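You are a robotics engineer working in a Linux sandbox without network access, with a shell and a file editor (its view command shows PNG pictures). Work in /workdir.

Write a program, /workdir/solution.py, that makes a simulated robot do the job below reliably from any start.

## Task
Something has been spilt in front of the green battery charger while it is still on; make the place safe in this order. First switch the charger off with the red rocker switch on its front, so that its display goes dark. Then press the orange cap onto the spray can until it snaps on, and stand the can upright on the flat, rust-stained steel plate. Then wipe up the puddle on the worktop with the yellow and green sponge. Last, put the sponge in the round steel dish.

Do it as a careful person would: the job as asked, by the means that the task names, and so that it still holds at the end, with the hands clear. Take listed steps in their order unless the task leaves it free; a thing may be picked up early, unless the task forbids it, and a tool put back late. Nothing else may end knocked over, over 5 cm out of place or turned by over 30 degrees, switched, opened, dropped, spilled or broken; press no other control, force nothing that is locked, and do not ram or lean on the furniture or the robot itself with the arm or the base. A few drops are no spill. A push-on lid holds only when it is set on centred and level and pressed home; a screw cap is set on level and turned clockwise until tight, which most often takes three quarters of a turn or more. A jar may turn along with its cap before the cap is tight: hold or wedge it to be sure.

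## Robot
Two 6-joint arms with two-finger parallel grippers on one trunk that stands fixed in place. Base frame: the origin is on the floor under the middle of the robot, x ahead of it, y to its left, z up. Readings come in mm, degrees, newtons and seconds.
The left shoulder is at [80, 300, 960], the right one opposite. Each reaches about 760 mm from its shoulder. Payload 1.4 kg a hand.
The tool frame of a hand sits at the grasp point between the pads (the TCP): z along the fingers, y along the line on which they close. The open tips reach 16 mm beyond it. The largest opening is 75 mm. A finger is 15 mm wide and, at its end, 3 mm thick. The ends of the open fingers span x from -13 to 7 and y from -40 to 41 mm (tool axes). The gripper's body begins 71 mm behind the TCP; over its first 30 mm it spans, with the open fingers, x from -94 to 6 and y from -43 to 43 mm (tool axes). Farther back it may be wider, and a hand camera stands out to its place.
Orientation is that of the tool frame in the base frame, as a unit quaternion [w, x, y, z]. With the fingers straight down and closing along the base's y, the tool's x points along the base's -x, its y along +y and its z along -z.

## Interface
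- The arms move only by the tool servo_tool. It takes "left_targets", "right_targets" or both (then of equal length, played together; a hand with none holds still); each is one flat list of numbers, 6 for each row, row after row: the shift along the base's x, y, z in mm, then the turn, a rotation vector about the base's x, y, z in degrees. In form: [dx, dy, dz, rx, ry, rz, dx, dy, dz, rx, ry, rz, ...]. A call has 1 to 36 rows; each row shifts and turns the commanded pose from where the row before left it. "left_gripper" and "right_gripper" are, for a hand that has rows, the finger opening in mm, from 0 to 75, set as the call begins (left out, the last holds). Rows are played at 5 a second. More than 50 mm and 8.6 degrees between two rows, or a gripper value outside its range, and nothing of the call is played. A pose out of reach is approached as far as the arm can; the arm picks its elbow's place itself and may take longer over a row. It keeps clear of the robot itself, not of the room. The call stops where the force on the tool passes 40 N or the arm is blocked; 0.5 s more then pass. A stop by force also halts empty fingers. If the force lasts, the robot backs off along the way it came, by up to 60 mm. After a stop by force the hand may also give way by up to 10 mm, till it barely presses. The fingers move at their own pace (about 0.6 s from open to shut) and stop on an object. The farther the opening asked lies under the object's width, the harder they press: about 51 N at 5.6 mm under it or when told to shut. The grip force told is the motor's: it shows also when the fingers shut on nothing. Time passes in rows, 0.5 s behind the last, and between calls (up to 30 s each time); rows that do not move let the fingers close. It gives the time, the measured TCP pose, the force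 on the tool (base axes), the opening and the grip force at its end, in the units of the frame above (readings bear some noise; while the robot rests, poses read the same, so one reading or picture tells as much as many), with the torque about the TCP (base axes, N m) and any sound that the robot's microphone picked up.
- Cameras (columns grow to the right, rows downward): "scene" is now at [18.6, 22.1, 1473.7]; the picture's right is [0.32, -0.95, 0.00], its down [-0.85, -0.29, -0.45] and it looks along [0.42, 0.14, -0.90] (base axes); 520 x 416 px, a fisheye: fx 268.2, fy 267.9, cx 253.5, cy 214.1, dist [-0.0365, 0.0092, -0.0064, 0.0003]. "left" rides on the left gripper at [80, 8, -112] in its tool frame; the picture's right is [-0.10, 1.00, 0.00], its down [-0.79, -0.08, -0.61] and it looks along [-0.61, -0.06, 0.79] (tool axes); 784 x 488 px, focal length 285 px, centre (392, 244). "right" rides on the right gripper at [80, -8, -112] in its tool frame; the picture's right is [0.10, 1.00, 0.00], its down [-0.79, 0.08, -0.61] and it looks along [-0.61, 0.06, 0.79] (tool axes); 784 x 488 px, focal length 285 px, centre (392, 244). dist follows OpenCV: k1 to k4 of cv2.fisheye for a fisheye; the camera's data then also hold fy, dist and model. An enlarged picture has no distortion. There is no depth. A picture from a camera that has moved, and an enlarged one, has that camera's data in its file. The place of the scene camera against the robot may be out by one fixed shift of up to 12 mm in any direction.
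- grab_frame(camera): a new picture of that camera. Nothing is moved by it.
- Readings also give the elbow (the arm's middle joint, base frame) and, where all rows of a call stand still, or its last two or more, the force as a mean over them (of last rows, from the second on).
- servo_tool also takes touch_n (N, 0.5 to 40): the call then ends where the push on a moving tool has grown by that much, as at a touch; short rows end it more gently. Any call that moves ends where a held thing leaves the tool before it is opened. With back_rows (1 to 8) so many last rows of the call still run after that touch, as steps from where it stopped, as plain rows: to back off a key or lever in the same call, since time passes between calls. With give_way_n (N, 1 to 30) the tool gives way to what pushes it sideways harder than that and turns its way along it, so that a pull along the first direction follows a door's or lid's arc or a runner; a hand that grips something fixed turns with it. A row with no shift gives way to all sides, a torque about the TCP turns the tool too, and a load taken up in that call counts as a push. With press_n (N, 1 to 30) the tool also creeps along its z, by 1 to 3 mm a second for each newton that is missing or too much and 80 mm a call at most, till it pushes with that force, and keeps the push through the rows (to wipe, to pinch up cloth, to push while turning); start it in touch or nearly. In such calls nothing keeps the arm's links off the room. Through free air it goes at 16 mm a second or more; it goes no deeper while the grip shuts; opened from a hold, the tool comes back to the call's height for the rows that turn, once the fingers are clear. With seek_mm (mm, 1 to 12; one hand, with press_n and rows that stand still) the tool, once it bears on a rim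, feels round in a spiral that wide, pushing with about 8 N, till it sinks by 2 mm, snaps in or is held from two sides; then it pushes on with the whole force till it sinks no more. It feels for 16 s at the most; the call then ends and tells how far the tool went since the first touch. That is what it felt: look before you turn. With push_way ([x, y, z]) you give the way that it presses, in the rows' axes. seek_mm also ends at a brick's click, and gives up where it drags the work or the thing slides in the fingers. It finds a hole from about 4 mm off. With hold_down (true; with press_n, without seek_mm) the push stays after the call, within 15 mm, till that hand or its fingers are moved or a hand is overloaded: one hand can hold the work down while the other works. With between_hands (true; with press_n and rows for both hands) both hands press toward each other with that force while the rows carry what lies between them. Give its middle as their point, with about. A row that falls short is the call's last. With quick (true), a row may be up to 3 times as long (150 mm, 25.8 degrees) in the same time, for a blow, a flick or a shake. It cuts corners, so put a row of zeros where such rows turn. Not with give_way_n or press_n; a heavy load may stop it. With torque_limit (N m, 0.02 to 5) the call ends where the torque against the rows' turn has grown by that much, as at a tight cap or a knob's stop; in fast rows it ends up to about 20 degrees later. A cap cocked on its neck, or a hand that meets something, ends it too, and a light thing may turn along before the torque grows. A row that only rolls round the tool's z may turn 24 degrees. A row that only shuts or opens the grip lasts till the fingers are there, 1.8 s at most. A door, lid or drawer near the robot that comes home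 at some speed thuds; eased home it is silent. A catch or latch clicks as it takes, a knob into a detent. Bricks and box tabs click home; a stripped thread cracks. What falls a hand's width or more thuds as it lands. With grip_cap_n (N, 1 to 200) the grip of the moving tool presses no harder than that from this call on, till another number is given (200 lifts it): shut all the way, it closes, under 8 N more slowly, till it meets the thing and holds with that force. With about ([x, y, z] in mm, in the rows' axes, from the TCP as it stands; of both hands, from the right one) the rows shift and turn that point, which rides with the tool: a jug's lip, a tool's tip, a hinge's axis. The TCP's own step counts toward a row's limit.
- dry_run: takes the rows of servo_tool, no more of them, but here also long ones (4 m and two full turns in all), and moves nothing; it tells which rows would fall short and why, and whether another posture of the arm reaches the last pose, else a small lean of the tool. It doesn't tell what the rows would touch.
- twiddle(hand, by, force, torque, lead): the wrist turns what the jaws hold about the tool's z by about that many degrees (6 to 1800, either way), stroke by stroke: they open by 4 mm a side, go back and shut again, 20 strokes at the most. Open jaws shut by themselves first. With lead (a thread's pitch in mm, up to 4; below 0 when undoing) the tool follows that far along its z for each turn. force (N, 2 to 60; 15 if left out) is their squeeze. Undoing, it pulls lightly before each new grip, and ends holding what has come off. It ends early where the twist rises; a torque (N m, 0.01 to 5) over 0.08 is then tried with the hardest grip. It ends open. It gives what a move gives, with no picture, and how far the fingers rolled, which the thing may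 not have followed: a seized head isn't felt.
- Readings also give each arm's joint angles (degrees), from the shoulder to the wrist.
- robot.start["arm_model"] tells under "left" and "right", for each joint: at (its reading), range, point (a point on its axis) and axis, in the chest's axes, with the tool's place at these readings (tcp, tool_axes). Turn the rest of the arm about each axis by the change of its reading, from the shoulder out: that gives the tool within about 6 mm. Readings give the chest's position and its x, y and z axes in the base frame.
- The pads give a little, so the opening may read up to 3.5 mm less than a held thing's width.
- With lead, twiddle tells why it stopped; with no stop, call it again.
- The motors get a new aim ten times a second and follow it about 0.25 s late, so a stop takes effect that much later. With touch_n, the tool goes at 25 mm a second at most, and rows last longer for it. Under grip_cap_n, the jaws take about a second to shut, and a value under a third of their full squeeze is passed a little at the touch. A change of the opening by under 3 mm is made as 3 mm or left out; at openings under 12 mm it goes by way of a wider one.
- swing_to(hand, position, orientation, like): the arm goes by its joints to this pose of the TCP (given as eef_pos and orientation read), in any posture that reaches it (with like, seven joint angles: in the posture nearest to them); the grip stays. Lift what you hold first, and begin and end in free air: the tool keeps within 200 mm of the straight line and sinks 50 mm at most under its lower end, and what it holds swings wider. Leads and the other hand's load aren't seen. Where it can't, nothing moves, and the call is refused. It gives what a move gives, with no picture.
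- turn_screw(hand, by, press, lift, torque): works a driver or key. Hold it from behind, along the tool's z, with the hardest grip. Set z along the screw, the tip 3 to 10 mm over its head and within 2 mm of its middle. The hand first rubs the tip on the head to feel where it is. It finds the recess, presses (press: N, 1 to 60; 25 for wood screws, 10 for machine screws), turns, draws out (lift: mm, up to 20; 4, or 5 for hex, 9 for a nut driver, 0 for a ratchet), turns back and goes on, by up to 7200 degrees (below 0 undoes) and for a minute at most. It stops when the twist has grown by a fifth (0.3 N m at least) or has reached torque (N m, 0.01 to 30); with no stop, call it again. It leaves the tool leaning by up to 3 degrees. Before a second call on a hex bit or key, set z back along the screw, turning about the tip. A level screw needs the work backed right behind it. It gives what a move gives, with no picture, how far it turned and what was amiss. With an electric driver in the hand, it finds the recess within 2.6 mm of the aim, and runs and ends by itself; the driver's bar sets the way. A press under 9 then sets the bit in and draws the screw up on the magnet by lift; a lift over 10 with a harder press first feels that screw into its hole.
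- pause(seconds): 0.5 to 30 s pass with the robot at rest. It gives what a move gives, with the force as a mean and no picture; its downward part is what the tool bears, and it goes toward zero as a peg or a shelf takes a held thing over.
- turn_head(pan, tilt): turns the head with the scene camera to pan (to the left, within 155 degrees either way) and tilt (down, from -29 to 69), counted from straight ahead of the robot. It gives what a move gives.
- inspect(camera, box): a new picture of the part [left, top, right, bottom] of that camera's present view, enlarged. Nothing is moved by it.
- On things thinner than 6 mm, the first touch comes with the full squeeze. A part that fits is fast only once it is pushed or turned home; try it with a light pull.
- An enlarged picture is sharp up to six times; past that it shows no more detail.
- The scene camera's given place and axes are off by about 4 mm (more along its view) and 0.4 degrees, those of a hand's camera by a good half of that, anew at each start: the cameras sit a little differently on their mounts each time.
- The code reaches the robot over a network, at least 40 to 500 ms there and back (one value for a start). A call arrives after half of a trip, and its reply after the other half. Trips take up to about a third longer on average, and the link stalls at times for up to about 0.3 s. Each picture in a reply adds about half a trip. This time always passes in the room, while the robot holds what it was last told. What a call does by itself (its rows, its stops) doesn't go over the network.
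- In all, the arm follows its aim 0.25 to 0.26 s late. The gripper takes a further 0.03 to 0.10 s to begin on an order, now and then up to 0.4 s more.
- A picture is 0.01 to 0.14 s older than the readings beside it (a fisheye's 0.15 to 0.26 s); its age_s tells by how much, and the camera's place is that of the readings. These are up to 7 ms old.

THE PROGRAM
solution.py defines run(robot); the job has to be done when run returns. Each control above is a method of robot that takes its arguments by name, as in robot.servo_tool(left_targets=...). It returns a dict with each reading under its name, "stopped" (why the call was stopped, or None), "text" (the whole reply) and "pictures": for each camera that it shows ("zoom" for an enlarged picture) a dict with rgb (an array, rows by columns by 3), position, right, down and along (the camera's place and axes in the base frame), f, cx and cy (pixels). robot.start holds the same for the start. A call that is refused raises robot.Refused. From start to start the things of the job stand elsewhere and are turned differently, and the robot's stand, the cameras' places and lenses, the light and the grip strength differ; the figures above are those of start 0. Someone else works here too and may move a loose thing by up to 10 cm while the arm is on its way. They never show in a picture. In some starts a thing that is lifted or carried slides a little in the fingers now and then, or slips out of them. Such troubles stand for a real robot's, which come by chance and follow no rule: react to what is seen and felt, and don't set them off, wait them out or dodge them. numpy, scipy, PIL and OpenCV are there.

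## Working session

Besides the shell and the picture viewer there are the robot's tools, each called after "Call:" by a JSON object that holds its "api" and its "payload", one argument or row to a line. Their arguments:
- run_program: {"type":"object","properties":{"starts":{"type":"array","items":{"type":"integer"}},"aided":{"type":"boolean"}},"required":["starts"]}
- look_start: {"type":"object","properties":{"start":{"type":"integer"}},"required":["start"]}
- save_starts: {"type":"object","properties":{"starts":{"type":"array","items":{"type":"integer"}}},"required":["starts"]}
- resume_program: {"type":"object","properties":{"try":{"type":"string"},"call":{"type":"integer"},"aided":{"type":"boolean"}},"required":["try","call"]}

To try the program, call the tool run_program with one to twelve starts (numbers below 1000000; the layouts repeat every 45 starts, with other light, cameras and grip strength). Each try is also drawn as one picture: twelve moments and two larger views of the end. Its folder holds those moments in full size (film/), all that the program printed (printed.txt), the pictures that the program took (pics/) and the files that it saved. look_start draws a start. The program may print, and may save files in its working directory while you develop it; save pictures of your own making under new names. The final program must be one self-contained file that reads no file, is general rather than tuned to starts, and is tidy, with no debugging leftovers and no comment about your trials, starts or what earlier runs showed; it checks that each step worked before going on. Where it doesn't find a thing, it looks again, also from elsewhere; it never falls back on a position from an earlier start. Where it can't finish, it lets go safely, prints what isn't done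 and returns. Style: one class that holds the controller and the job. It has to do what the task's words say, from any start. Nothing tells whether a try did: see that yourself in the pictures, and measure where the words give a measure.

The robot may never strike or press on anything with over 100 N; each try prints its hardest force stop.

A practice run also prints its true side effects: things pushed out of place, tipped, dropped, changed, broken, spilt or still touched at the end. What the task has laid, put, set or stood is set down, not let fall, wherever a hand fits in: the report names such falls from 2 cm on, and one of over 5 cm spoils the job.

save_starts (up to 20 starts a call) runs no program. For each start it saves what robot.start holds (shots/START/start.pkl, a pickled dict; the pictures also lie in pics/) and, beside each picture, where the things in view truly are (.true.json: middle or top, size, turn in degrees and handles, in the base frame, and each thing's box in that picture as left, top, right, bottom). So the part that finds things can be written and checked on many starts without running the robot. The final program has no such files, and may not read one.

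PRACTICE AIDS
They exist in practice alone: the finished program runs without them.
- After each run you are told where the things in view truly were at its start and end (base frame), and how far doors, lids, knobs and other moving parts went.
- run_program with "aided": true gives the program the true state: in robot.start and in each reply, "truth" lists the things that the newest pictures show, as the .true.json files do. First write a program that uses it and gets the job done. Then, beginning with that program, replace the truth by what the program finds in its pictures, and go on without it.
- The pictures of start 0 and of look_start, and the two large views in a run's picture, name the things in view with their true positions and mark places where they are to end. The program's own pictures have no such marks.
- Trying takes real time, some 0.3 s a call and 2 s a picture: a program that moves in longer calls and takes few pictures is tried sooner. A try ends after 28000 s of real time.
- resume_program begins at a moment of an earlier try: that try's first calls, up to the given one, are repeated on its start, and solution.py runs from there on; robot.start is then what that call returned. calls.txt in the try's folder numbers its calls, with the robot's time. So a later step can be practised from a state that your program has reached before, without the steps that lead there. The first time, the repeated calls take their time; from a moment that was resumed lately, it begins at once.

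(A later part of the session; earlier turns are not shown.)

View /workdir/v/m1.png

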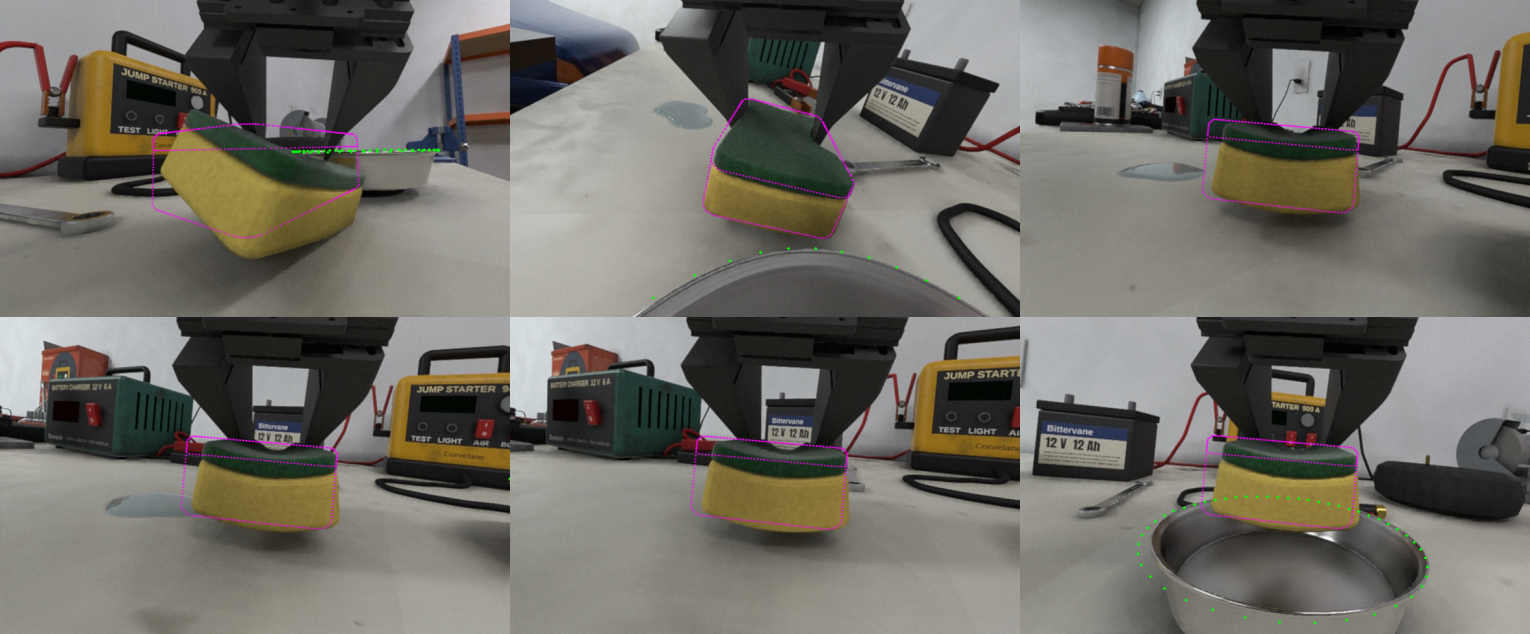

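```bash
cd /workdir && wc -l dev/p*.py dev/dbg.py && cat dev/p6_job.py | sed -n 1,520p
```

```text
   31 dev/p0_head.py
   66 dev/p1_geom.py
  199 dev/p2_old.py
  205 dev/p2_vis.py
   11 dev/p3_shapes.py
  117 dev/p4_arm.py
  139 dev/p5_find.py
  132 dev/p5_old.py
  800 dev/p6_job.py
   91 dev/dbg.py
 1791 total

# ---------------------------------------------------------------- the controller and the job

OUTLINES = {"cap": cap_outline, "can": can_outline, "capped can": capped_can_outline, "rocker": rocker_outline,
            "charger": charger_side_outline, "sponge": sponge_outline}
SPOTTERS = {"charger": spot_charger, "can": spot_can, "cap": spot_cap, "capped can": spot_capped_can,
            "plate": spot_plate, "sponge": spot_sponge, "dish": spot_dish}
LOADS = {"cap": CAP_SHAPE[::9], "capped can": CAN_SHAPE[::9], "sponge": SPONGE_SHAPE[::3]}
# By how many degrees a picture may put a thing's lean right, where its outline tells little of that.
TILT_SLACK = {"can": 1.0, "capped can": 0.4}
# The height of each thing's middle, and the radius of a ball that holds it.
BALLS = {"cap": (23, 42), "can": (85, 95), "capped can": (85, 95), "rocker": (0, 25), "charger": (66, 150),
         "plate": (6, 95), "sponge": (16, 60), "dish": (21, 80)}


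class Job:
    """Makes the place safe. All poses are kept in the frame in which the scene camera sees the things."""

    def __init__(self, robot):
        self.robot, self.now = robot, robot.start
        self.things, self.edge, self.puddle = {}, None, None
        self.head_view, self.mounts = None, {}
        self.heard, self.clicked, self.snapped = "", False, False
        self.dice = np.random.default_rng(0)
        self.load, self.held = dict.fromkeys(SIDE), dict.fromkeys(SIDE)
        self.aim = {hand: self.reading(hand) for hand in SIDE}
        self.force = {hand: np.zeros(3) for hand in SIDE}
        self.senses = {hand: np.zeros(6) for hand in SIDE}
        self.bias = {hand: np.zeros(6) for hand in SIDE}
        self.shift = {hand: np.zeros(3) for hand in SIDE}
        self.skew = {hand: np.eye(3) for hand in SIDE}

    # ------------------------------------------------------------ moving

    def reading(self, hand):
        """The tool's pose as the motors tell it."""
        w, x, y, z = self.now[hand + "_orientation"]
        return np.array(self.now[hand + "_eef_pos"], float), Rotation.from_quat([x, y, z, w]).as_matrix()

    def pose(self, hand):
        """The tool's pose, corrected by what its camera has seen."""
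        place, axes = self.reading(hand)
        return place + self.shift[hand], self.skew[hand] @ axes

    def opening(self, hand):
        return self.now[hand + "_opening"]

    def servo(self, hand, aims, **options):
        """Plays rows that lead the commanded pose through some poses, and keeps track of where that ends."""
        while aims:
            poses = [self.aim[hand]]
            for aim in aims:
                way = step_between(poses[-1], aim)
                poses += zip(*between(poses[-1], aim, int(max(np.linalg.norm(way[:3]) / 45, np.linalg.norm(way[3:]) / 8)) + 1))
            rows = np.array([step_between(*pair) for pair in zip(poses, poses[1:37])]).round(4)
            self.now = self.robot.servo_tool(**{hand + "_targets": rows.ravel().tolist()}, **options)
            self.heard += str(self.now.get("heard", ""))
            self.aim[hand], aims = poses[len(rows)], poses[len(rows) + 1:]
            short = re.search(r"out of reach.*?row (\d+).*?short by ([\d.]+) mm and ([\d.]+) deg", self.now["text"])
            if self.now["stopped"]:
                self.aim[hand] = self.reading(hand)
                lost = re.search(r"row (\d+).*left the tool", self.now["stopped"])
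                if lost and self.gripping(hand):
                    aims = poses[int(lost[1]) + 1:]
                elif rows.any():
                    raise RuntimeError(f"the {hand} arm was stopped ({self.now['stopped']})")
            elif short:
                row, (place, axes) = rows[int(short[1]) - 1], poses[int(short[1])]
                share = min((float(short[2]) + float(short[3])) / (np.linalg.norm(row.reshape(2, 3), axis=1).sum() + 0.1), 1)
                self.aim[hand] = place - share * row[:3], turn(-share * row[3:]) @ axes
                aims = poses[int(short[1]) + 1:]
                if float(short[2]) + float(short[3]) > 10:
                    raise RuntimeError(f"the {hand} arm does not reach so far")

    def grip(self, hand, opening):
        self.servo(hand, [self.aim[hand]] * 5, **{hand + "_gripper": opening})

    def follow(self, hand, path):
        """Leads the tool through poses, a row for each, exerting the force that goes with each."""
        old, aims, bias = self.reading(hand), [], self.bias[hand]
        for place, axes, force in path:
            new = place - self.shift[hand], self.skew[hand].T @ axes
            self.senses[hand] = np.clip(self.senses[hand] + joint_turns(hand, old, new) / 0.3, -1, 1)
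            aims.append(aim_for(hand, new[0] + bias[:3], turn(bias[3:]) @ new[1], force, self.senses[hand]))
            old = new
        self.force[hand] = np.zeros(3)
        self.servo(hand, aims)
        self.force[hand] = np.array(path[-1][2], float)

    def line(self, hand, start, goal, step):
        """The straight path between two poses, by so many mm a row."""
        way = step_between(start, goal)
        count = int(max(np.linalg.norm(way[:3]), 4.2 * np.linalg.norm(way[3:])) / step) + 1
        return [(*pose, self.force[hand]) for pose in zip(*between(start, goal, count))]

    def move(self, hand, place, axes=None, step=30.0):
        here = self.pose(hand)
        self.follow(hand, self.line(hand, here, (place, here[1] if axes is None else axes), step))

    def settle(self, hand, place, axes, way, within=1.8, step=15.0):
        """Comes to a pose along a direction; on a miss it comes again the same way, so that friction acts the same."""
        run_up, bias, short = (place - 14 * way, axes), self.bias[hand], 0.0
        for _ in range(4):
            path = self.line(hand, self.pose(hand), run_up, step)
            self.follow(hand, path + self.line(hand, run_up, (place, axes), 6))
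            miss = step_between(self.pose(hand), (place, axes))
            if np.linalg.norm(miss[:3]) < within and np.linalg.norm(miss[3:]) < 0.6 * within:
                return
            if short > 7 and miss[:3] @ way > max(0.65 * short, 7):
                self.bias[hand] = bias
                self.move(hand, place - (short + 14) * way, axes, step)
                raise RuntimeError(f"something is in the {hand} hand's way")
            short = miss[:3] @ way
            self.bias[hand] = np.clip(self.bias[hand] + 0.9 * miss, -BIAS_LIMIT, BIAS_LIMIT)
        if np.linalg.norm(miss[:3]) > within + 7:
            raise RuntimeError(f"the {hand} hand does not get to its place")

    def press(self, hand, way, depth, force):
        """Goes a few mm along a direction, builds up a force there without losing the pose, and eases off."""
        place, axes = self.pose(hand)
        path = [(place + d * way, axes, self.force[hand]) for d in np.linspace(0, depth, int(depth / 4) + 2)[1:]]
        shares = np.r_[np.arange(1, 13) / 12, 1, 1, 1, np.arange(8)[::-1] / 8]
        starts = np.where(np.arange(len(shares)) < 12, 1 - shares, 0)[:, None] * self.force[hand]
        self.heard = ""
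        self.follow(hand, path + [(place + depth * way, axes, f) for f in starts + shares[:, None] * force * way])

    def obstacles(self, *left_out):
        found = {"worktop": [solid([self.edge + 500, 0], 0, size=(1000, 3000))]}
        for name, (place, axes) in self.things.items():
            found[name] = solids_of(name, place, heading(axes[:, 0]))
        return [obstacle for name in found if name not in left_out for obstacle in found[name]]

    def spheres(self, hand):
        """Spheres in tool axes that cover the hand and what it holds."""
        spheres = hand_spheres(hand, self.opening(hand))
        if not self.load[hand]:
            return spheres
        points = self.held[hand][0] + LOADS[self.load[hand]] @ self.held[hand][1].T
        return np.vstack([spheres, np.c_[points, np.zeros(len(points))]])

    def room(self, hand, places, axes):
        return arm_posture(hand, places - self.shift[hand], axes)[3]

    def radial(self, hand, place):
        return heading(place - self.shift[hand] - arm_foot(hand))

    def eased(self, hand, place, axes):
        """A pose on the way to the work, turned as little as it takes to give the joints room."""
        turns = grid(np.arange(0, 21, 4), np.arange(-16, 17, 4)) @ np.array([level(self.radial(hand, place) - 90), UP])
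        frames = turn(turns) @ axes
        gap = clearance(hand, np.tile(place, (len(frames), 1)), frames, self.spheres(hand), self.obstacles())
        score = np.minimum(self.room(hand, place, frames), 16) + np.minimum(gap, 20) - 0.3 * np.linalg.norm(turns, axis=1)
        return place, frames[np.argmax(score)]

    def travel(self, hand, place, axes, step=30.0):
        """Goes to a pose by the two stops that keep the hand and its load best clear of everything and in reach."""
        ends, obstacles, spheres = (self.pose(hand), (place, axes)), self.obstacles(), self.spheres(hand)

        def stops(detour):
            return [(p + row[:3], turn(row[3:]) @ a) for (p, a), row in zip(ends, detour) if row.any()] + [ends[1]]

        def cost(detour):
            legs = list(zip([ends[0], *stops(detour)], stops(detour)))
            lengths = np.array([np.linalg.norm(step_between(*leg) * [1, 1, 1, 3, 3, 3]) for leg in legs])
            counts = np.int32(lengths / 15) + 1
            places, frames = (np.vstack(part) for part in zip(*(between(*leg, n) for leg, n in zip(legs, counts))))
            tight = np.maximum(40 - clearance(hand, places, frames, spheres, obstacles), 0) / 13
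            short = np.maximum(14 - self.room(hand, places, frames), 0) / 4
            return 60 * len(legs) + np.repeat(lengths / counts, counts) @ (1 + tight ** 4 + short ** 4)

        heights = np.array([end[0][2] for end in ends])
        detours = [np.zeros((2, 6))]
        for rise, back in grid([0, 30, 60, 100, 150, 200], [0, 50, 110]):
            shifts = np.outer(max(heights.max(), heights.min() + rise) - heights, UP)
            detours.append(np.c_[shifts - [back * unit(a[:, 2] * [1, 1, 0]) for _, a in ends], np.zeros((2, 3))])
        least, best = min(((cost(detour), detour) for detour in detours), key=lambda pair: pair[0])
        free = [1, 1, 1, 0, 0, 0.25] if self.load[hand] else [1, 1, 1, 0.25, 0.25, 0.25]
        for count, spread in enumerate(np.linspace(50, 10, 200)):
            detour = best.copy()
            detour[count % 2] += spread * self.dice.standard_normal(6) * free
            least, best = min((least, best), (cost(detour), detour), key=lambda pair: pair[0])
        for stop in stops(best):
            self.settle(hand, *stop, np.zeros(3), 9, step)

    def unfold(self):
        """Brings both hands up from in front of the bench and out of the scene camera's view."""
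        x, y, z, w = Rotation.from_matrix(tool_axes(0, 20)).as_quat().tolist()
        for hand, side in SIDE.items():
            self.now = self.robot.swing_to(hand=hand, position=[270, 310 * side, 1000], orientation=[w, x, y, z],
                                           like=[0, -23, 0, 119, 64, 90, 0])
            self.aim[hand] = self.reading(hand)
            self.move(hand, *parking(hand))

    def park(self, hand):
        """Takes the hand out of the scene camera's view, keeping what it holds upright."""
        (place, axes), here = parking(hand), self.pose(hand)
        if self.load[hand]:
            axes = turn([0, 0, heading(axes[:, 1]) - heading(here[1][:, 1])]) @ here[1]
        if apart(place, here[0]) > 40:
            self.travel(hand, place, axes)

    # ------------------------------------------------------------ seeing

    def turn_head(self, pan, tilt):
        self.now = self.robot.turn_head(pan=pan, tilt=tilt)
        self.head_view = self.robot.grab_frame(camera="scene")["pictures"]["scene"]

    def mount(self, hand):
        """A hand camera's whole view, in tool axes."""
        if hand not in self.mounts:
            place, axes = self.reading(hand)
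            pic = self.robot.grab_frame(camera=hand)["pictures"][hand]
            self.mounts[hand] = carried(pic, axes.T, -axes.T @ place)
        return self.mounts[hand]

    def look(self, camera, middle, radius):
        """An enlarged picture of the ball round a point."""
        if camera == "scene":
            view = self.head_view
        else:
            place, axes = self.pose(camera)
            view = carried(self.mount(camera), axes, place)
        way = unit(middle - view["position"])
        across = unit(np.cross(view["down"], way))
        rim = project(view, middle + ring(radius, 0) @ np.array([across, np.cross(way, across), way]))
        size = np.array(view["rgb"].shape[1::-1])
        low = np.clip(rim.min(0), 0, size - 40)
        box = [int(v) for v in (*low, *np.clip(rim.max(0), low + 40, size))]
        pic = self.robot.inspect(camera=camera, box=box)["pictures"]["zoom"]
        if camera != "scene":
            pic = carried(pic, self.skew[camera], place - self.skew[camera] @ self.reading(camera)[0])
        return develop(pic)

    def survey(self, *names):
        """Finds everything on the worktop anew; looks on, also from elsewhere, for the things named."""
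        found = {}
        for pan, tilt in ((0, 45), (20, 35), (-20, 35)):
            self.turn_head(pan, tilt)
            for aside in (0, 340, -340):
                pic = self.look("scene", np.array([620, aside, WORKTOP + 40]), 260)
                self.edge = self.edge or spot_edge(pic)
                for name, spot in SPOTTERS.items():
                    seen = spot(pic)
                    if seen and (name not in found or seen[2] > found[name][2]):
                        found[name] = seen
            if self.edge and all(name in found for name in names):
                break
        self.things = {name: seen[:2] for name, seen in found.items()}
        for name in names:
            if name not in found:
                raise RuntimeError(f"the {name} is not to be seen")
        if not self.edge:
            raise RuntimeError("the worktop's edge is not to be seen")

    def recheck(self, name):
        """Notes a thing's new place if the scene camera shows past the arm that it has been moved."""
        seen = SPOTTERS[name](self.look("scene", self.things[name][0], 260))
        if seen and seen[2] > 0.6 and apart(seen[0], self.things[name][0]) > 15:
            self.things[name] = seen[:2]

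    def raised(self, name, height):
        """Puts right the place of a thing that stands so high over the worktop."""
        (place, axes), eye = self.things[name], self.head_view["position"]
        self.things[name] = place + (eye - place) * height / (eye[2] - place[2]), axes
        return self.things[name][0]

    def measure(self, pic, name, place, axes, span, least=0.42, slides=(0, 0, 0)):
        """The pose of a thing in a hand camera's picture, sought within span mm of a guess or of where it may have slid."""
        tilt = TILT_SLACK.get(name, 3) * (1 if span > 12 else 0.4)
        steps = np.linspace(-span, span, min(int(span), 36) + 1)
        depths = steps[::9] if 20 < span < 50 else [0]
        way = unit(place + BALLS[name][0] * axes[:, 2] - pic["position"])
        across = unit(np.cross(pic["down"], way))
        shifts = grid(steps, steps, depths) @ np.array([across, np.cross(way, across), way])
        shifts = (shifts[:, None] + slides).reshape(-1, 3)
        place, axes, share = fit(pic, OUTLINES[name], place, axes, shifts, (20, 20, 20, tilt, tilt, 3))
        if share < least:
            raise RuntimeError(f"the {name} is not where it was")
        return place, axes

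    def register(self, hand, name, seen):
        """Corrects the hand's pose so that a thing which its camera has seen is where it is known to stand."""
        tool = self.pose(hand)[0]
        fix = np.eye(3) if name == "rocker" else swing(seen[1][:, 2], UP)
        self.skew[hand] = fix @ self.skew[hand]
        self.shift[hand] = self.shift[hand] + self.things[name][0] - tool - fix @ (seen[0] - tool)
        self.things[name] = self.things[name][0], fix @ seen[1] if name == "sponge" else self.things[name][1]

    def sight(self, hand, name, span):
        place, axes = self.things[name]
        pic = self.look(hand, place + BALLS[name][0] * UP, BALLS[name][1] + span)
        self.register(hand, name, self.measure(pic, name, place, axes, span))

    # ------------------------------------------------------------ holding

    def gripping(self, hand):
        return self.opening(hand) > 15 and self.now[hand + "_grip_force"] > 2

    def take_up(self, hand, name, opening):
        """Shuts the fingers on a thing."""
        self.grip(hand, opening)
        if not self.gripping(hand):
            raise RuntimeError(f"the fingers did not shut on the {name}")
        self.load[hand] = name
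        self.note_held(hand, self.things.pop(name))

    def note_held(self, hand, pose):
        place, axes = self.pose(hand)
        self.held[hand] = axes.T @ (pose[0] - place), axes.T @ pose[1]

    def held_pose(self, hand):
        place, axes = self.pose(hand)
        return place + axes @ self.held[hand][0], axes @ self.held[hand][1]

    def check_held(self, hand, pic=None):
        """Makes sure that the load is still there, and measures how it lies in the fingers where that shows."""
        name, (place, axes) = self.load[hand], self.held_pose(hand)
        if not self.gripping(hand):
            raise RuntimeError(f"the {name} has slipped out of the fingers")
        if name == "sponge":
            return
        pic = pic or self.look(hand, place + BALLS[name][0] * axes[:, 2], BALLS[name][1] + 14)
        with contextlib.suppress(RuntimeError):
            if name == "cap":
                self.note_held(hand, self.measure(pic, name, place, axes, 14))
            else:
                inward = unit((pic["position"] - place) * [1, 1, 0])
                slides = grid(np.arange(-63, 8, 7), np.arange(-5, 26, 5)) @ np.array([UP, inward])
                seen = self.measure(pic, name, place, axes, 4, slides=slides)
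                if abs(seen[0][2] - place[2]) > 5:
                    self.note_held(hand, seen)

    def pose_for_held(self, hand, foot, yaw=0.0):
        """The tool's pose with which its load stands upright at a place, turned by so many degrees."""
        (place, axes), held = self.pose(hand), self.held_pose(hand)
        fix = turn([0, 0, yaw]) @ swing(held[1][:, 2], UP)
        return foot + fix @ (place - held[0]), fix @ axes

    def place_held(self, hand, foot, within, yaw=0.0):
        self.settle(hand, *self.pose_for_held(hand, foot, yaw), -UP, within, 12)

    def turn_outward(self, hand, place):
        """The turn about the vertical that makes the fingers point away from the shoulder at a place."""
        return wrap(self.radial(hand, place) + 90 - heading(self.pose(hand)[1][:, 1]))

    def set_down(self, hand, foot):
        """Lowers the load until it bears on what is under it, lets it go and draws the hand away."""
        self.place_held(hand, foot + 10 * UP, 3.5)
        self.press(hand, -UP, 10, 2.5 if self.load[hand] == "capped can" else 1)
        self.release(hand)

    def release(self, hand):
        name, pose = self.load[hand], self.held_pose(hand)
        self.grip(hand, 75)
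        self.load[hand], self.things[name] = None, pose
        place, axes = self.pose(hand)
        away = 36 * UP if name == "sponge" else -95 * unit(axes[:, 2] * [1, 1, 0])
        self.move(hand, place + away, step=12)

    def free_spots(self, near, radius, *left_out):
        """Dry places on the worktop with so much room round them, the nearest to a point first."""
        spots = grid(self.edge + np.arange(radius + 10, 240, 15), near[1] + np.arange(-150, 151, 15), [WORKTOP])
        gaps = [distance_to(obstacle, spots) for obstacle in self.obstacles("worktop", *left_out)]
        if self.puddle is not None:
            gaps.append(np.linalg.norm(spots[:, None] - self.puddle[::10], axis=2).min(1))
        spots = spots[np.min(gaps, 0) > radius]
        return spots[np.argsort(np.linalg.norm((spots - near)[:, :2], axis=1))]

    # ------------------------------------------------------------ the charger

    def find_rocker(self):
        place, axes = self.things["charger"]
        place = place + axes @ ROCKER_PLACE
        steps = np.arange(-20, 21, 2.0)
        place, _, share = fit(self.look("scene", place, 70), rocker_outline, place, axes @ turn([0, 12, 0]),
                              grid([0], steps, steps) @ axes.T, (0.01, 20, 20, 0.01, 0.01, 0.01))
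        if share < 0.4:
            raise RuntimeError("the rocker switch is not to be seen")
        self.things["rocker"] = place, axes @ turn([0, 12, 0])
        return place, axes

    def press_rocker(self, hand):
        """Presses the lower half of the rocker with the shut fingers until it clicks."""
        rocker, front = self.find_rocker()
        inward, spot = front[:, 0], rocker + front @ [-2, 0, -10]
        choices = grid(np.arange(-20, 51, 5), np.arange(50, 86, 5), np.arange(-100, 101, 20))
        axes = front @ np.array([tool_axes(*choice) for choice in choices])
        fingers = axes[..., 2]
        stations = [spot + 4 * inward - 16 * fingers, spot - 10 * inward - 30 * fingers, spot - 76 * fingers]
        spheres, obstacles = hand_spheres(hand, 0), self.obstacles("charger")
        gap = np.min([clearance(hand, places, axes, spheres, obstacles) for places in stations], 0)
        room = np.minimum(self.room(hand, stations[0], axes), self.room(hand, spot - 136 * fingers, axes))
        seen = np.mean([in_sight(spot + axes @ [80, 0, -back], np.tile(rocker, (len(axes), 1)), obstacles, margin)
                        for back in (188, 248) for margin in (5, 15)], 0)
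        score = np.minimum(gap, room).clip(None, 30) - 0.02 * np.abs(choices[:, 2]) - 8 * (1 - seen)
        score[fingers @ inward < 0.6] = 0
        if score.max() < 3:
            raise RuntimeError("there is no free way to the rocker switch")
        axes = axes[np.argmax(score)]
        touching = spot - 16 * axes[:, 2]
        self.grip(hand, 0)
        self.travel(hand, touching - 120 * axes[:, 2], axes)
        self.sight(hand, "rocker", 36)
        for dip, force in ((14, 8), (20, 10), (10, 11)):
            way = front @ turn([0, dip, 0])[:, 0]
            self.settle(hand, touching - 60 * axes[:, 2], axes, axes[:, 2], 4)
            self.sight(hand, "rocker", 12)
            self.settle(hand, touching - 10 * way, axes, way)
            self.press(hand, way, 14, force)
            self.move(hand, touching - 20 * way, axes)
            self.clicked = "click" in self.heard
            if self.clicked:
                break
        self.move(hand, touching - 100 * axes[:, 2], axes)

    def display_lit(self, hand):
        """Whether the display glows, seen from far to the left; if the can hides it even so, the click has to tell."""
        self.travel(hand, *self.eased(hand, np.array([290.0, 570.0, 1100.0]), tool_axes(-15, 66)))
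        self.grip(hand, 75)
        place, axes = self.things["charger"]
        pic = self.look(hand, place + BALLS["charger"][0] * UP, 250)
        seen = self.measure(pic, "charger", place, axes, 100, 0.3)
        free = in_sight(pic["position"], place + DIGITS @ axes.T, self.obstacles("charger"), 8)
        if free.mean() < 0.2:
            return not self.clicked
        return coverage(pic, "glow", seen[0] + DIGITS[free] @ seen[1].T) > 0.04

    def switch_off(self, hand="left"):
        self.survey("charger", "can", "cap")
        if not self.clicked:
            self.press_rocker(hand)
        if self.display_lit(hand):
            self.clicked = False
            raise RuntimeError("the display is still lit")
        self.park(hand)

    # ------------------------------------------------------------ the can

    def take_cap(self, hand):
        """Takes the cap from the side, leaning so that the hand can also bring it over the can."""
        cap, can = self.things["cap"][0], self.things["can"][0]
        choices = grid(np.arange(-40, 61, 5), np.arange(44, 70, 2))
        axes = np.array([tool_axes(*choice) for choice in choices])
        hold, ahead = cap + CAP_GRIP * UP, unit(axes[..., 2] * [1, 1, 0])
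        spheres = hand_spheres(hand, 75)
        gap = np.min([clearance(hand, hold - back * ahead, axes, spheres, self.obstacles("cap", "worktop"))
                      for back in (0, 25, 50)], 0)
        ground = np.min([clearance(hand, hold - back * ahead, axes, spheres, self.obstacles(*self.things))
                         for back in (0, 50)], 0)
        over_can = np.array([tool_axes(self.radial(hand, can), lean) for lean in choices[:, 1]])
        room = np.minimum(self.room(hand, hold, axes), self.room(hand, can + (CAN_HEIGHT + 12 + CAP_GRIP) * UP, over_can))
        score = np.min([gap, 2 * ground, room], 0).clip(None, 25) - 0.01 * np.abs(choices[:, 0] - self.radial(hand, cap))
        best = np.argmax(score)
        if score[best] < 2:
            raise RuntimeError("there is no free way to the cap")
        axes, ahead = axes[best], ahead[best]
        self.grip(hand, 75)
        self.travel(hand, *self.eased(hand, hold - 90 * ahead + 35 * UP, axes))
        self.sight(hand, "cap", 36)
        self.settle(hand, *self.eased(hand, hold - 48 * ahead + 6 * UP, axes), ahead, 4)
        self.sight(hand, "cap", 12)
        self.settle(hand, hold, axes, ahead, step=10)
        self.sight(hand, "cap", 8)
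        if np.linalg.norm(hold - self.pose(hand)[0]) > 2:
            self.settle(hand, hold, axes, ahead)
        self.take_up(hand, "cap", 0)
        self.move(hand, hold + 25 * UP, step=10)
        self.check_held(hand)

    def align_cap(self, hand, span):
        """Measures the held cap and the can in one picture."""
        can = self.things["can"]
        pic = self.look(hand, can[0] + 125 * UP, 95 + span)
        self.check_held(hand, pic)
        self.register(hand, "can", self.measure(pic, "can", *can, span, 0.7))

    def view_of_can(self, hand):
        """A pose short of the can from which its band shows between the held cap and the picture's edge."""
        can = self.things["can"][0]
        out = level(self.radial(hand, can))
        foot = can + CAN_HEIGHT * UP - 95 * out
        place, axes = self.pose_for_held(hand, foot, self.turn_outward(hand, can))
        view = carried(self.mount(hand), axes, place)
        way = rays(view, [view["cx"], 0]) + 1.5 * unit(foot - CAP_RADIUS * out - view["position"])
        band = can + BAND_TOP * UP - CAN_RADIUS * out - view["position"]
        return place + max(band[2] - way[2] * (band @ out) / (way @ out), -15) * UP, axes

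    def snap_cap(self, hand):
        """Sets the held cap on the can, centred and level, and presses it until it snaps."""
        can = self.things["can"][0]
        self.travel(hand, *self.view_of_can(hand), 20)
        self.align_cap(hand, 36)
        self.settle(hand, *self.view_of_can(hand), np.zeros(3), 5)
        self.align_cap(hand, 20)
        self.place_held(hand, can + (CAN_HEIGHT + 8) * UP - 45 * level(self.radial(hand, can)), 5)
        for force in (20, 22, 24, 26):
            self.place_held(hand, can + (CAN_HEIGHT + 8) * UP, 2.5)
            self.move(hand, *self.pose_for_held(hand, can + (CAP_SEAT + 16) * UP), 6)
            self.align_cap(hand, 12)
            if apart(self.held_pose(hand)[0], can) < 8:
                self.place_held(hand, can + (CAP_SEAT + 9) * UP, 1.6)
                self.press(hand, -UP, 7, force)
                if "snap" in self.heard:
                    break
            self.move(hand, self.pose(hand)[0] + 20 * UP, step=10)
        else:
            raise RuntimeError("the cap does not snap on")
        self.snapped = True
        self.release(hand)

    def cap_can(self, hand="left"):
        if not self.load[hand] and not self.snapped:
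            self.survey("can", "cap")
            self.take_cap(hand)
        elif not self.snapped:
            self.survey("can")
        if not self.snapped:
            self.snap_cap(hand)
            self.park(hand)
        self.survey("capped can")
```

```bash
cd /workdir && sed -n 520,800p dev/p6_job.py
```

```text
        self.survey("capped can")

    def take_can(self, hand):
        """Takes the capped can round its body, leaning so that the hand can also bring it over the plate."""
        can, plate = self.things["capped can"][0], self.things["plate"][0] + PLATE_SIZE[2] * UP
        choices = grid(np.arange(-30, 41, 5), np.arange(56, 71, 2))
        axes = np.array([tool_axes(*choice) for choice in choices])
        hold, ahead = can + CAN_GRIP * UP, unit(axes[..., 2] * [1, 1, 0])
        gap = np.min([clearance(hand, hold - back * ahead, axes, hand_spheres(hand, 75), self.obstacles("capped can"))
                      for back in (0, 50)], 0)
        onward = np.array([tool_axes(self.radial(hand, plate), lean) for lean in choices[:, 1]])
        room = np.minimum(self.room(hand, hold + 50 * UP, axes), self.room(hand, plate + (CAN_GRIP + 50) * UP, onward))
        score = np.minimum(gap, room).clip(None, 25) - 0.02 * np.abs(choices - [self.radial(hand, can), 56]) @ [1, 5]
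        best = np.argmax(score)
        if score[best] < 2:
            raise RuntimeError("there is no free way to the can")
        axes, ahead = axes[best], ahead[best]
        self.grip(hand, 75)
        self.travel(hand, hold - 100 * ahead, axes)
        self.sight(hand, "capped can", 36)
        self.settle(hand, hold - 52 * ahead, axes, ahead, 3)
        self.sight(hand, "capped can", 10)
        self.settle(hand, hold, axes, ahead, 2.2, 10)
        self.take_up(hand, "capped can", 0)
        place = self.pose(hand)[0]
        self.follow(hand, [(place, axes, share * CAN_WEIGHT * UP) for share in (0.5, 1)])
        self.settle(hand, place + CAN_LIFT * UP, axes, np.zeros(3), 5, 6)

    def carry_can(self, hand, foot):
        """Brings the can's foot to a place in short stages, minding after each how it hangs in the fingers."""
        for _ in range(30):
            self.check_held(hand)
            here = self.held_pose(hand)[0]
            way = (foot - here) * [1, 1, 0]
            beside = min(distance_to(obstacle, here * [1, 1, 0] + WORKTOP * UP) for obstacle in self.obstacles("worktop"))
            if self.pose(hand)[0][2] - here[2] > CAN_GRIP + 40 and beside > CAN_RADIUS + 8:
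                self.set_down(hand, here * [1, 1, 0] + WORKTOP * UP)
                raise RuntimeError("the can has slid too far in the fingers")
            if abs(foot[2] - here[2]) > 8:
                goal = here + (foot[2] - here[2]) * UP
            elif np.linalg.norm(way) > 5:
                goal = foot - way * max(1 - 28 / np.linalg.norm(way), 0)
            else:
                return
            self.settle(hand, *self.pose_for_held(hand, goal, np.clip(self.turn_outward(hand, goal), -8, 8)), np.zeros(3), 5, 12)
        raise RuntimeError("the can does not get over the plate")

    def stand_can(self, hand="left"):
        if self.load[hand]:
            self.survey("plate")
        else:
            self.survey("capped can", "plate")
            self.take_can(hand)
        top = self.things["plate"][0] + PLATE_SIZE[2] * UP
        if apart(self.pose(hand)[0], top) > 260:
            self.travel(hand, *self.pose_for_held(hand, top + CAN_LIFT * UP, self.turn_outward(hand, top)))
        for _ in range(2):
            self.recheck("plate")
            self.carry_can(hand, self.things["plate"][0] + CAN_LIFT * UP)
        self.set_down(hand, self.things["plate"][0] + PLATE_SIZE[2] * UP)
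        self.park(hand)
        self.survey("capped can", "plate")
        if apart(self.raised("capped can", PLATE_SIZE[2]), self.things["plate"][0]) > 30:
            raise RuntimeError("the can is not on the plate")

    # ------------------------------------------------------------ the sponge

    def sponge_grasps(self, hand, sponge, choices):
        """Tool poses across a sponge's width, for rows of yaw, lean, side tilt and two offsets, and their merit."""
        place, angle = sponge[0], heading(sponge[1][:, 0])
        yaw, lean, tilt, along, across = choices.T
        frames = (turn(np.outer(yaw + angle, UP)) @ turn(np.outer(tilt, [1, 0, 0]))
                  @ turn(np.outer(-lean, [0, 1, 0])) @ tool_axes(0, 0))
        spheres, obstacles = hand_spheres(hand, 75), self.obstacles("sponge", "worktop")
        lowest = np.min((spheres[:, :3] @ frames.swapaxes(1, 2))[..., 2] - spheres[:, 3], 1)
        height = np.maximum(9 - lowest, SPONGE_GRIP)
        places = place + np.c_[along, across, height] @ turn([0, 0, angle]).T
        merit = np.min([clearance(hand, places, frames, spheres, obstacles), self.room(hand, places, frames),
                        self.room(hand, places + 45 * UP, frames) + 8], 0).clip(None, 25)
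        body = solids_of("sponge", place, angle)
        tight = np.maximum(5.5 - clearance(hand, places, frames, spheres, body), 0)
        shallow = np.maximum(np.abs(along) + 25 * np.abs(np.sin(np.radians(yaw))) - 40, 0)
        flaws = np.c_[tilt, wrap(yaw, 180), along, across, tight, shallow, height - SPONGE_GRIP]
        return places, frames, merit - np.abs(flaws) @ [0.2, 0.15, 0.15, 0.1, 2.5, 3, 2]

    def working_grasp(self, hand, sponge):
        """The best grasp with which the sponge, kept flat, can also be brought past the puddle and into the dish."""
        choices = grid([-3, 0, 3, 177, 180, 183], np.arange(40, 57, 2), [0], [-14, 0, 14], [0])
        places, frames, merit = self.sponge_grasps(hand, sponge, choices)
        puddle = self.puddle.mean(0)
        for foot in (self.things["dish"][0] + (DISH_HEIGHT + 12) * UP, puddle + 45 * level(self.radial(hand, puddle))):
            onward = turn(np.outer(self.radial(hand, foot) - np.array([heading(f[:, 2]) for f in frames]), UP))
            merit = np.minimum(merit, self.room(hand, foot + (onward @ (places - sponge[0])[..., None])[..., 0], onward @ frames))
        return choices[np.argmax(merit)], merit.max()

    def plan_turn(self, hand):
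        """A grasp, a place and a turn with which the sponge can be laid so that the hand can work with it."""
        sponge = self.things["sponge"]
        choices = grid(np.add.outer([0, 180], np.arange(-32, 33, 8)).ravel(), np.arange(-24, 55, 6),
                       [-6, 0, 6], [-32, -18, 0, 18, 32], [0])
        for spread in (1, 1, 0.7, 0.5, 0.3, 0):
            choices = choices[np.argsort(-self.sponge_grasps(hand, sponge, choices)[2])[:60]]
            if spread:
                choices = np.vstack([choices, *(choices + spread * self.dice.normal(0, [4, 4, 3, 5, 3], (12, 60, 5)))])
        merit, plans = self.sponge_grasps(hand, sponge, choices)[2], []
        for spot in self.free_spots(sponge[0], 62, "sponge")[:60:4]:
            for yaw in range(-90, 91, 15):
                laid = spot, turn([0, 0, yaw]) @ sponge[1]
                both = np.minimum(merit, self.sponge_grasps(hand, laid, choices)[2] + 3)
                worth = both.max() + min(self.working_grasp(hand, laid)[1], 20) - 0.03 * (apart(spot, sponge[0]) + abs(yaw))
                plans.append((worth, both.max(), choices[np.argmax(both)], spot, yaw))
        if not plans or max(plans, key=lambda plan: plan[0])[1] < -20:
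            raise RuntimeError("there is no free way to the sponge")
        return max(plans, key=lambda plan: plan[0])[2:]

    def grasp_sponge(self, hand, choice, opening):
        def grasp():
            return [part[0] for part in self.sponge_grasps(hand, self.things["sponge"], choice[None])[:2]]

        place, axes = grasp()
        self.grip(hand, 75)
        self.travel(hand, *self.eased(hand, place - 35 * axes[:, 2] + 48 * UP, axes))
        self.sight(hand, "sponge", 36)
        for within in (4, 1.8):
            place, axes = grasp()
            self.settle(hand, place + 28 * UP, axes, -UP, within)
            self.sight(hand, "sponge", 10)
        place, axes = grasp()
        self.move(hand, place, axes, 6)
        high = self.pose(hand)[0][2] - place[2]
        if high > 3:
            self.move(hand, place - min(high, 7) * UP, axes, 6)
        if self.pose(hand)[0][2] - place[2] > 6:
            raise RuntimeError("the fingers do not get round the sponge")
        self.take_up(hand, "sponge", opening)
        self.move(hand, self.pose(hand)[0] + 20 * UP, step=10)
        self.check_held(hand)

    def take_sponge(self, hand):
        """Takes the sponge to work with it, after laying it better if the hand cannot take it so as it lies."""
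        choice, merit = self.working_grasp(hand, self.things["sponge"])
        if merit < 10:
            choice, spot, yaw = self.plan_turn(hand)
            self.grasp_sponge(hand, choice, 44)
            self.place_held(hand, spot + 15 * UP, 4, yaw)
            self.set_down(hand, spot)
            self.park(hand)
            self.survey("sponge", "dish")
            choice, merit = self.working_grasp(hand, self.things["sponge"])
            if merit < 5:
                raise RuntimeError("the sponge lies badly for the hand")
        self.grasp_sponge(hand, choice, 33)

    def find_wet(self):
        """The wet points of the worktop: the puddle, or what is left of it."""
        near = np.array([self.edge + 130, 0, WORKTOP]) if self.puddle is None else self.puddle.mean(0)
        pic = self.look("scene", near, 260 if self.puddle is None else 130)
        patches = [patch for patch in wet_points(pic, self.obstacles("worktop")) if 15 < patch.mean(0)[0] - self.edge < 260]
        if self.puddle is None:
            if not patches or len(patches[0]) < 150:
                raise RuntimeError("the puddle is not to be seen")
            near = patches[0].mean(0)
        patches = [patch for patch in patches if apart(patch.mean(0), near) < 100]
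        return np.vstack(patches) if patches else None

    def scrub(self, hand, wet):
        """Rubs the sponge to and fro over some points, lane by lane, with a light push."""
        middle = (wet.min(0) + wet.max(0)) / 2
        out, push = level(self.radial(hand, middle)), 4.0
        side = np.cross(UP, out)
        lane, stroke = np.abs((wet - middle) @ np.c_[out, side]).max(0) + [-15, 40]
        place, axes = self.pose_for_held(hand, middle, self.turn_outward(hand, middle))
        spheres, obstacles, stations = self.spheres(hand), self.obstacles("worktop"), []
        for offset in np.linspace(-max(lane, 12), max(lane, 12), max(int(lane / 20) + 2, 3)):
            line = place + offset * out + np.outer(np.arange(-stroke, stroke + 5, 10), side)
            frames = np.array([axes] * len(line))
            line = line[np.minimum(clearance(hand, line, frames, spheres, obstacles), self.room(hand, line, frames)) > 8]
            stations += [*line, *line[-2::-1]]
        if len(stations) < 3:
            raise RuntimeError("there is no room to wipe")
        self.travel(hand, stations[0] + 25 * UP, axes, 20)
        self.check_held(hand)
        drags = 0.6 * push * uniform_filter1d(unit(np.diff(stations, axis=0, prepend=stations[:1])), 3, axis=0)
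        path = [(stations[0] + rise * UP, axes, np.zeros(3)) for rise in (15, 10, 5, 0)]
        path += [(stations[0], axes, -share * push * UP) for share in (0.33, 0.66)]
        path += [(station, axes, drag - push * UP) for station, drag in zip(stations, drags)]
        path += [(stations[-1], axes, share * path[-1][2]) for share in (0.66, 0.33, 0)]
        self.follow(hand, path + [(stations[-1] + rise * UP, axes, np.zeros(3)) for rise in (10, 20, 30)])
        self.check_held(hand)
        self.travel(hand, place - (stroke + 70) * side - 20 * out + 60 * UP, axes, 20)

    def wipe(self, hand="right"):
        self.survey("dish", *[] if self.load[hand] else ["sponge"])
        if self.puddle is None:
            self.puddle = self.find_wet()
        if not self.load[hand]:
            self.take_sponge(hand)
        wet = self.puddle
        for _ in range(3):
            self.scrub(hand, wet)
            wet = self.find_wet()
            if wet is None:
                return
        raise RuntimeError("the worktop is still wet")

    def stow_sponge(self, hand="right"):
        if not self.load[hand]:
            self.survey("sponge", "dish")
            self.take_sponge(hand)
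        beside = np.maximum(self.things["dish"][0] + [-60, 130 * SIDE[hand], 90], [self.edge + 60, -620, 0])
        self.travel(hand, *self.pose_for_held(hand, beside, self.turn_outward(hand, beside)), 20)
        self.survey("dish")
        dish = self.things["dish"][0]
        self.travel(hand, *self.pose_for_held(hand, dish + (DISH_HEIGHT + 16) * UP, self.turn_outward(hand, dish)), 20)
        self.check_held(hand)
        self.set_down(hand, dish + DISH_FLOOR * UP)
        self.park(hand)
        self.survey("sponge", "dish")
        if apart(self.raised("sponge", DISH_FLOOR), self.things["dish"][0]) > 25:
            raise RuntimeError("the sponge is not in the dish")

    # ------------------------------------------------------------ the whole job

    def regroup(self):
        """After a mishap: notes what the hands still hold and takes them out of the way."""
        for hand in SIDE:
            if self.load[hand] and not self.gripping(hand):
                self.load[hand] = None
            if not self.load[hand]:
                self.force[hand] = np.zeros(3)
                self.grip(hand, 75)
            self.park(hand)
            if not self.load[hand]:
                self.shift[hand], self.skew[hand] = np.zeros(3), np.eye(3)

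    def let_go(self):
        """Sets down what the hands hold on a free part of the worktop."""
        for hand in SIDE:
            if self.load[hand]:
                self.survey()
                spots = self.free_spots(np.array([self.edge + 90, 100 * SIDE[hand], WORKTOP]), 55)
                if not len(spots):
                    raise RuntimeError(f"there is no room for the {self.load[hand]}")
                poses = [self.pose_for_held(hand, spot, self.turn_outward(hand, spot)) for spot in spots]
                places, frames = (np.array(part) for part in zip(*poses))
                gaps = [clearance(hand, places - back * unit(frames[..., 2] * [1, 1, 0]), frames,
                                  hand_spheres(hand, 75), self.obstacles("worktop")) for back in (0, 50, 100)]
                best = np.argmax(np.min([*gaps, 2 * self.room(hand, places, frames)], 0).clip(None, 40))
                self.travel(hand, places[best] + 25 * UP, frames[best])
                self.set_down(hand, spots[best])
                self.park(hand)

    def attempt(self, action):
        """Runs an action and tells whether it went through."""
        try:
            action()
        except (RuntimeError, self.robot.Refused) as trouble:
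            print(f"Trouble: {trouble}.")
            return False
        return True

    def run(self):
        steps = {"switch the charger off": self.switch_off, "press the cap onto the can": self.cap_can,
                 "stand the can on the plate": self.stand_can, "wipe up the puddle": self.wipe,
                 "put the sponge in the dish": self.stow_sponge}
        self.attempt(self.unfold)
        for words, step in list(steps.items()):
            for _ in range(5):
                if self.attempt(step):
                    del steps[words]
                    break
                self.attempt(self.regroup)
            else:
                self.attempt(self.let_go)
                print("Not done: " + "; ".join(steps) + ".")
                return
        print("The job is done.")


def run(robot):
    Job(robot).run()
```

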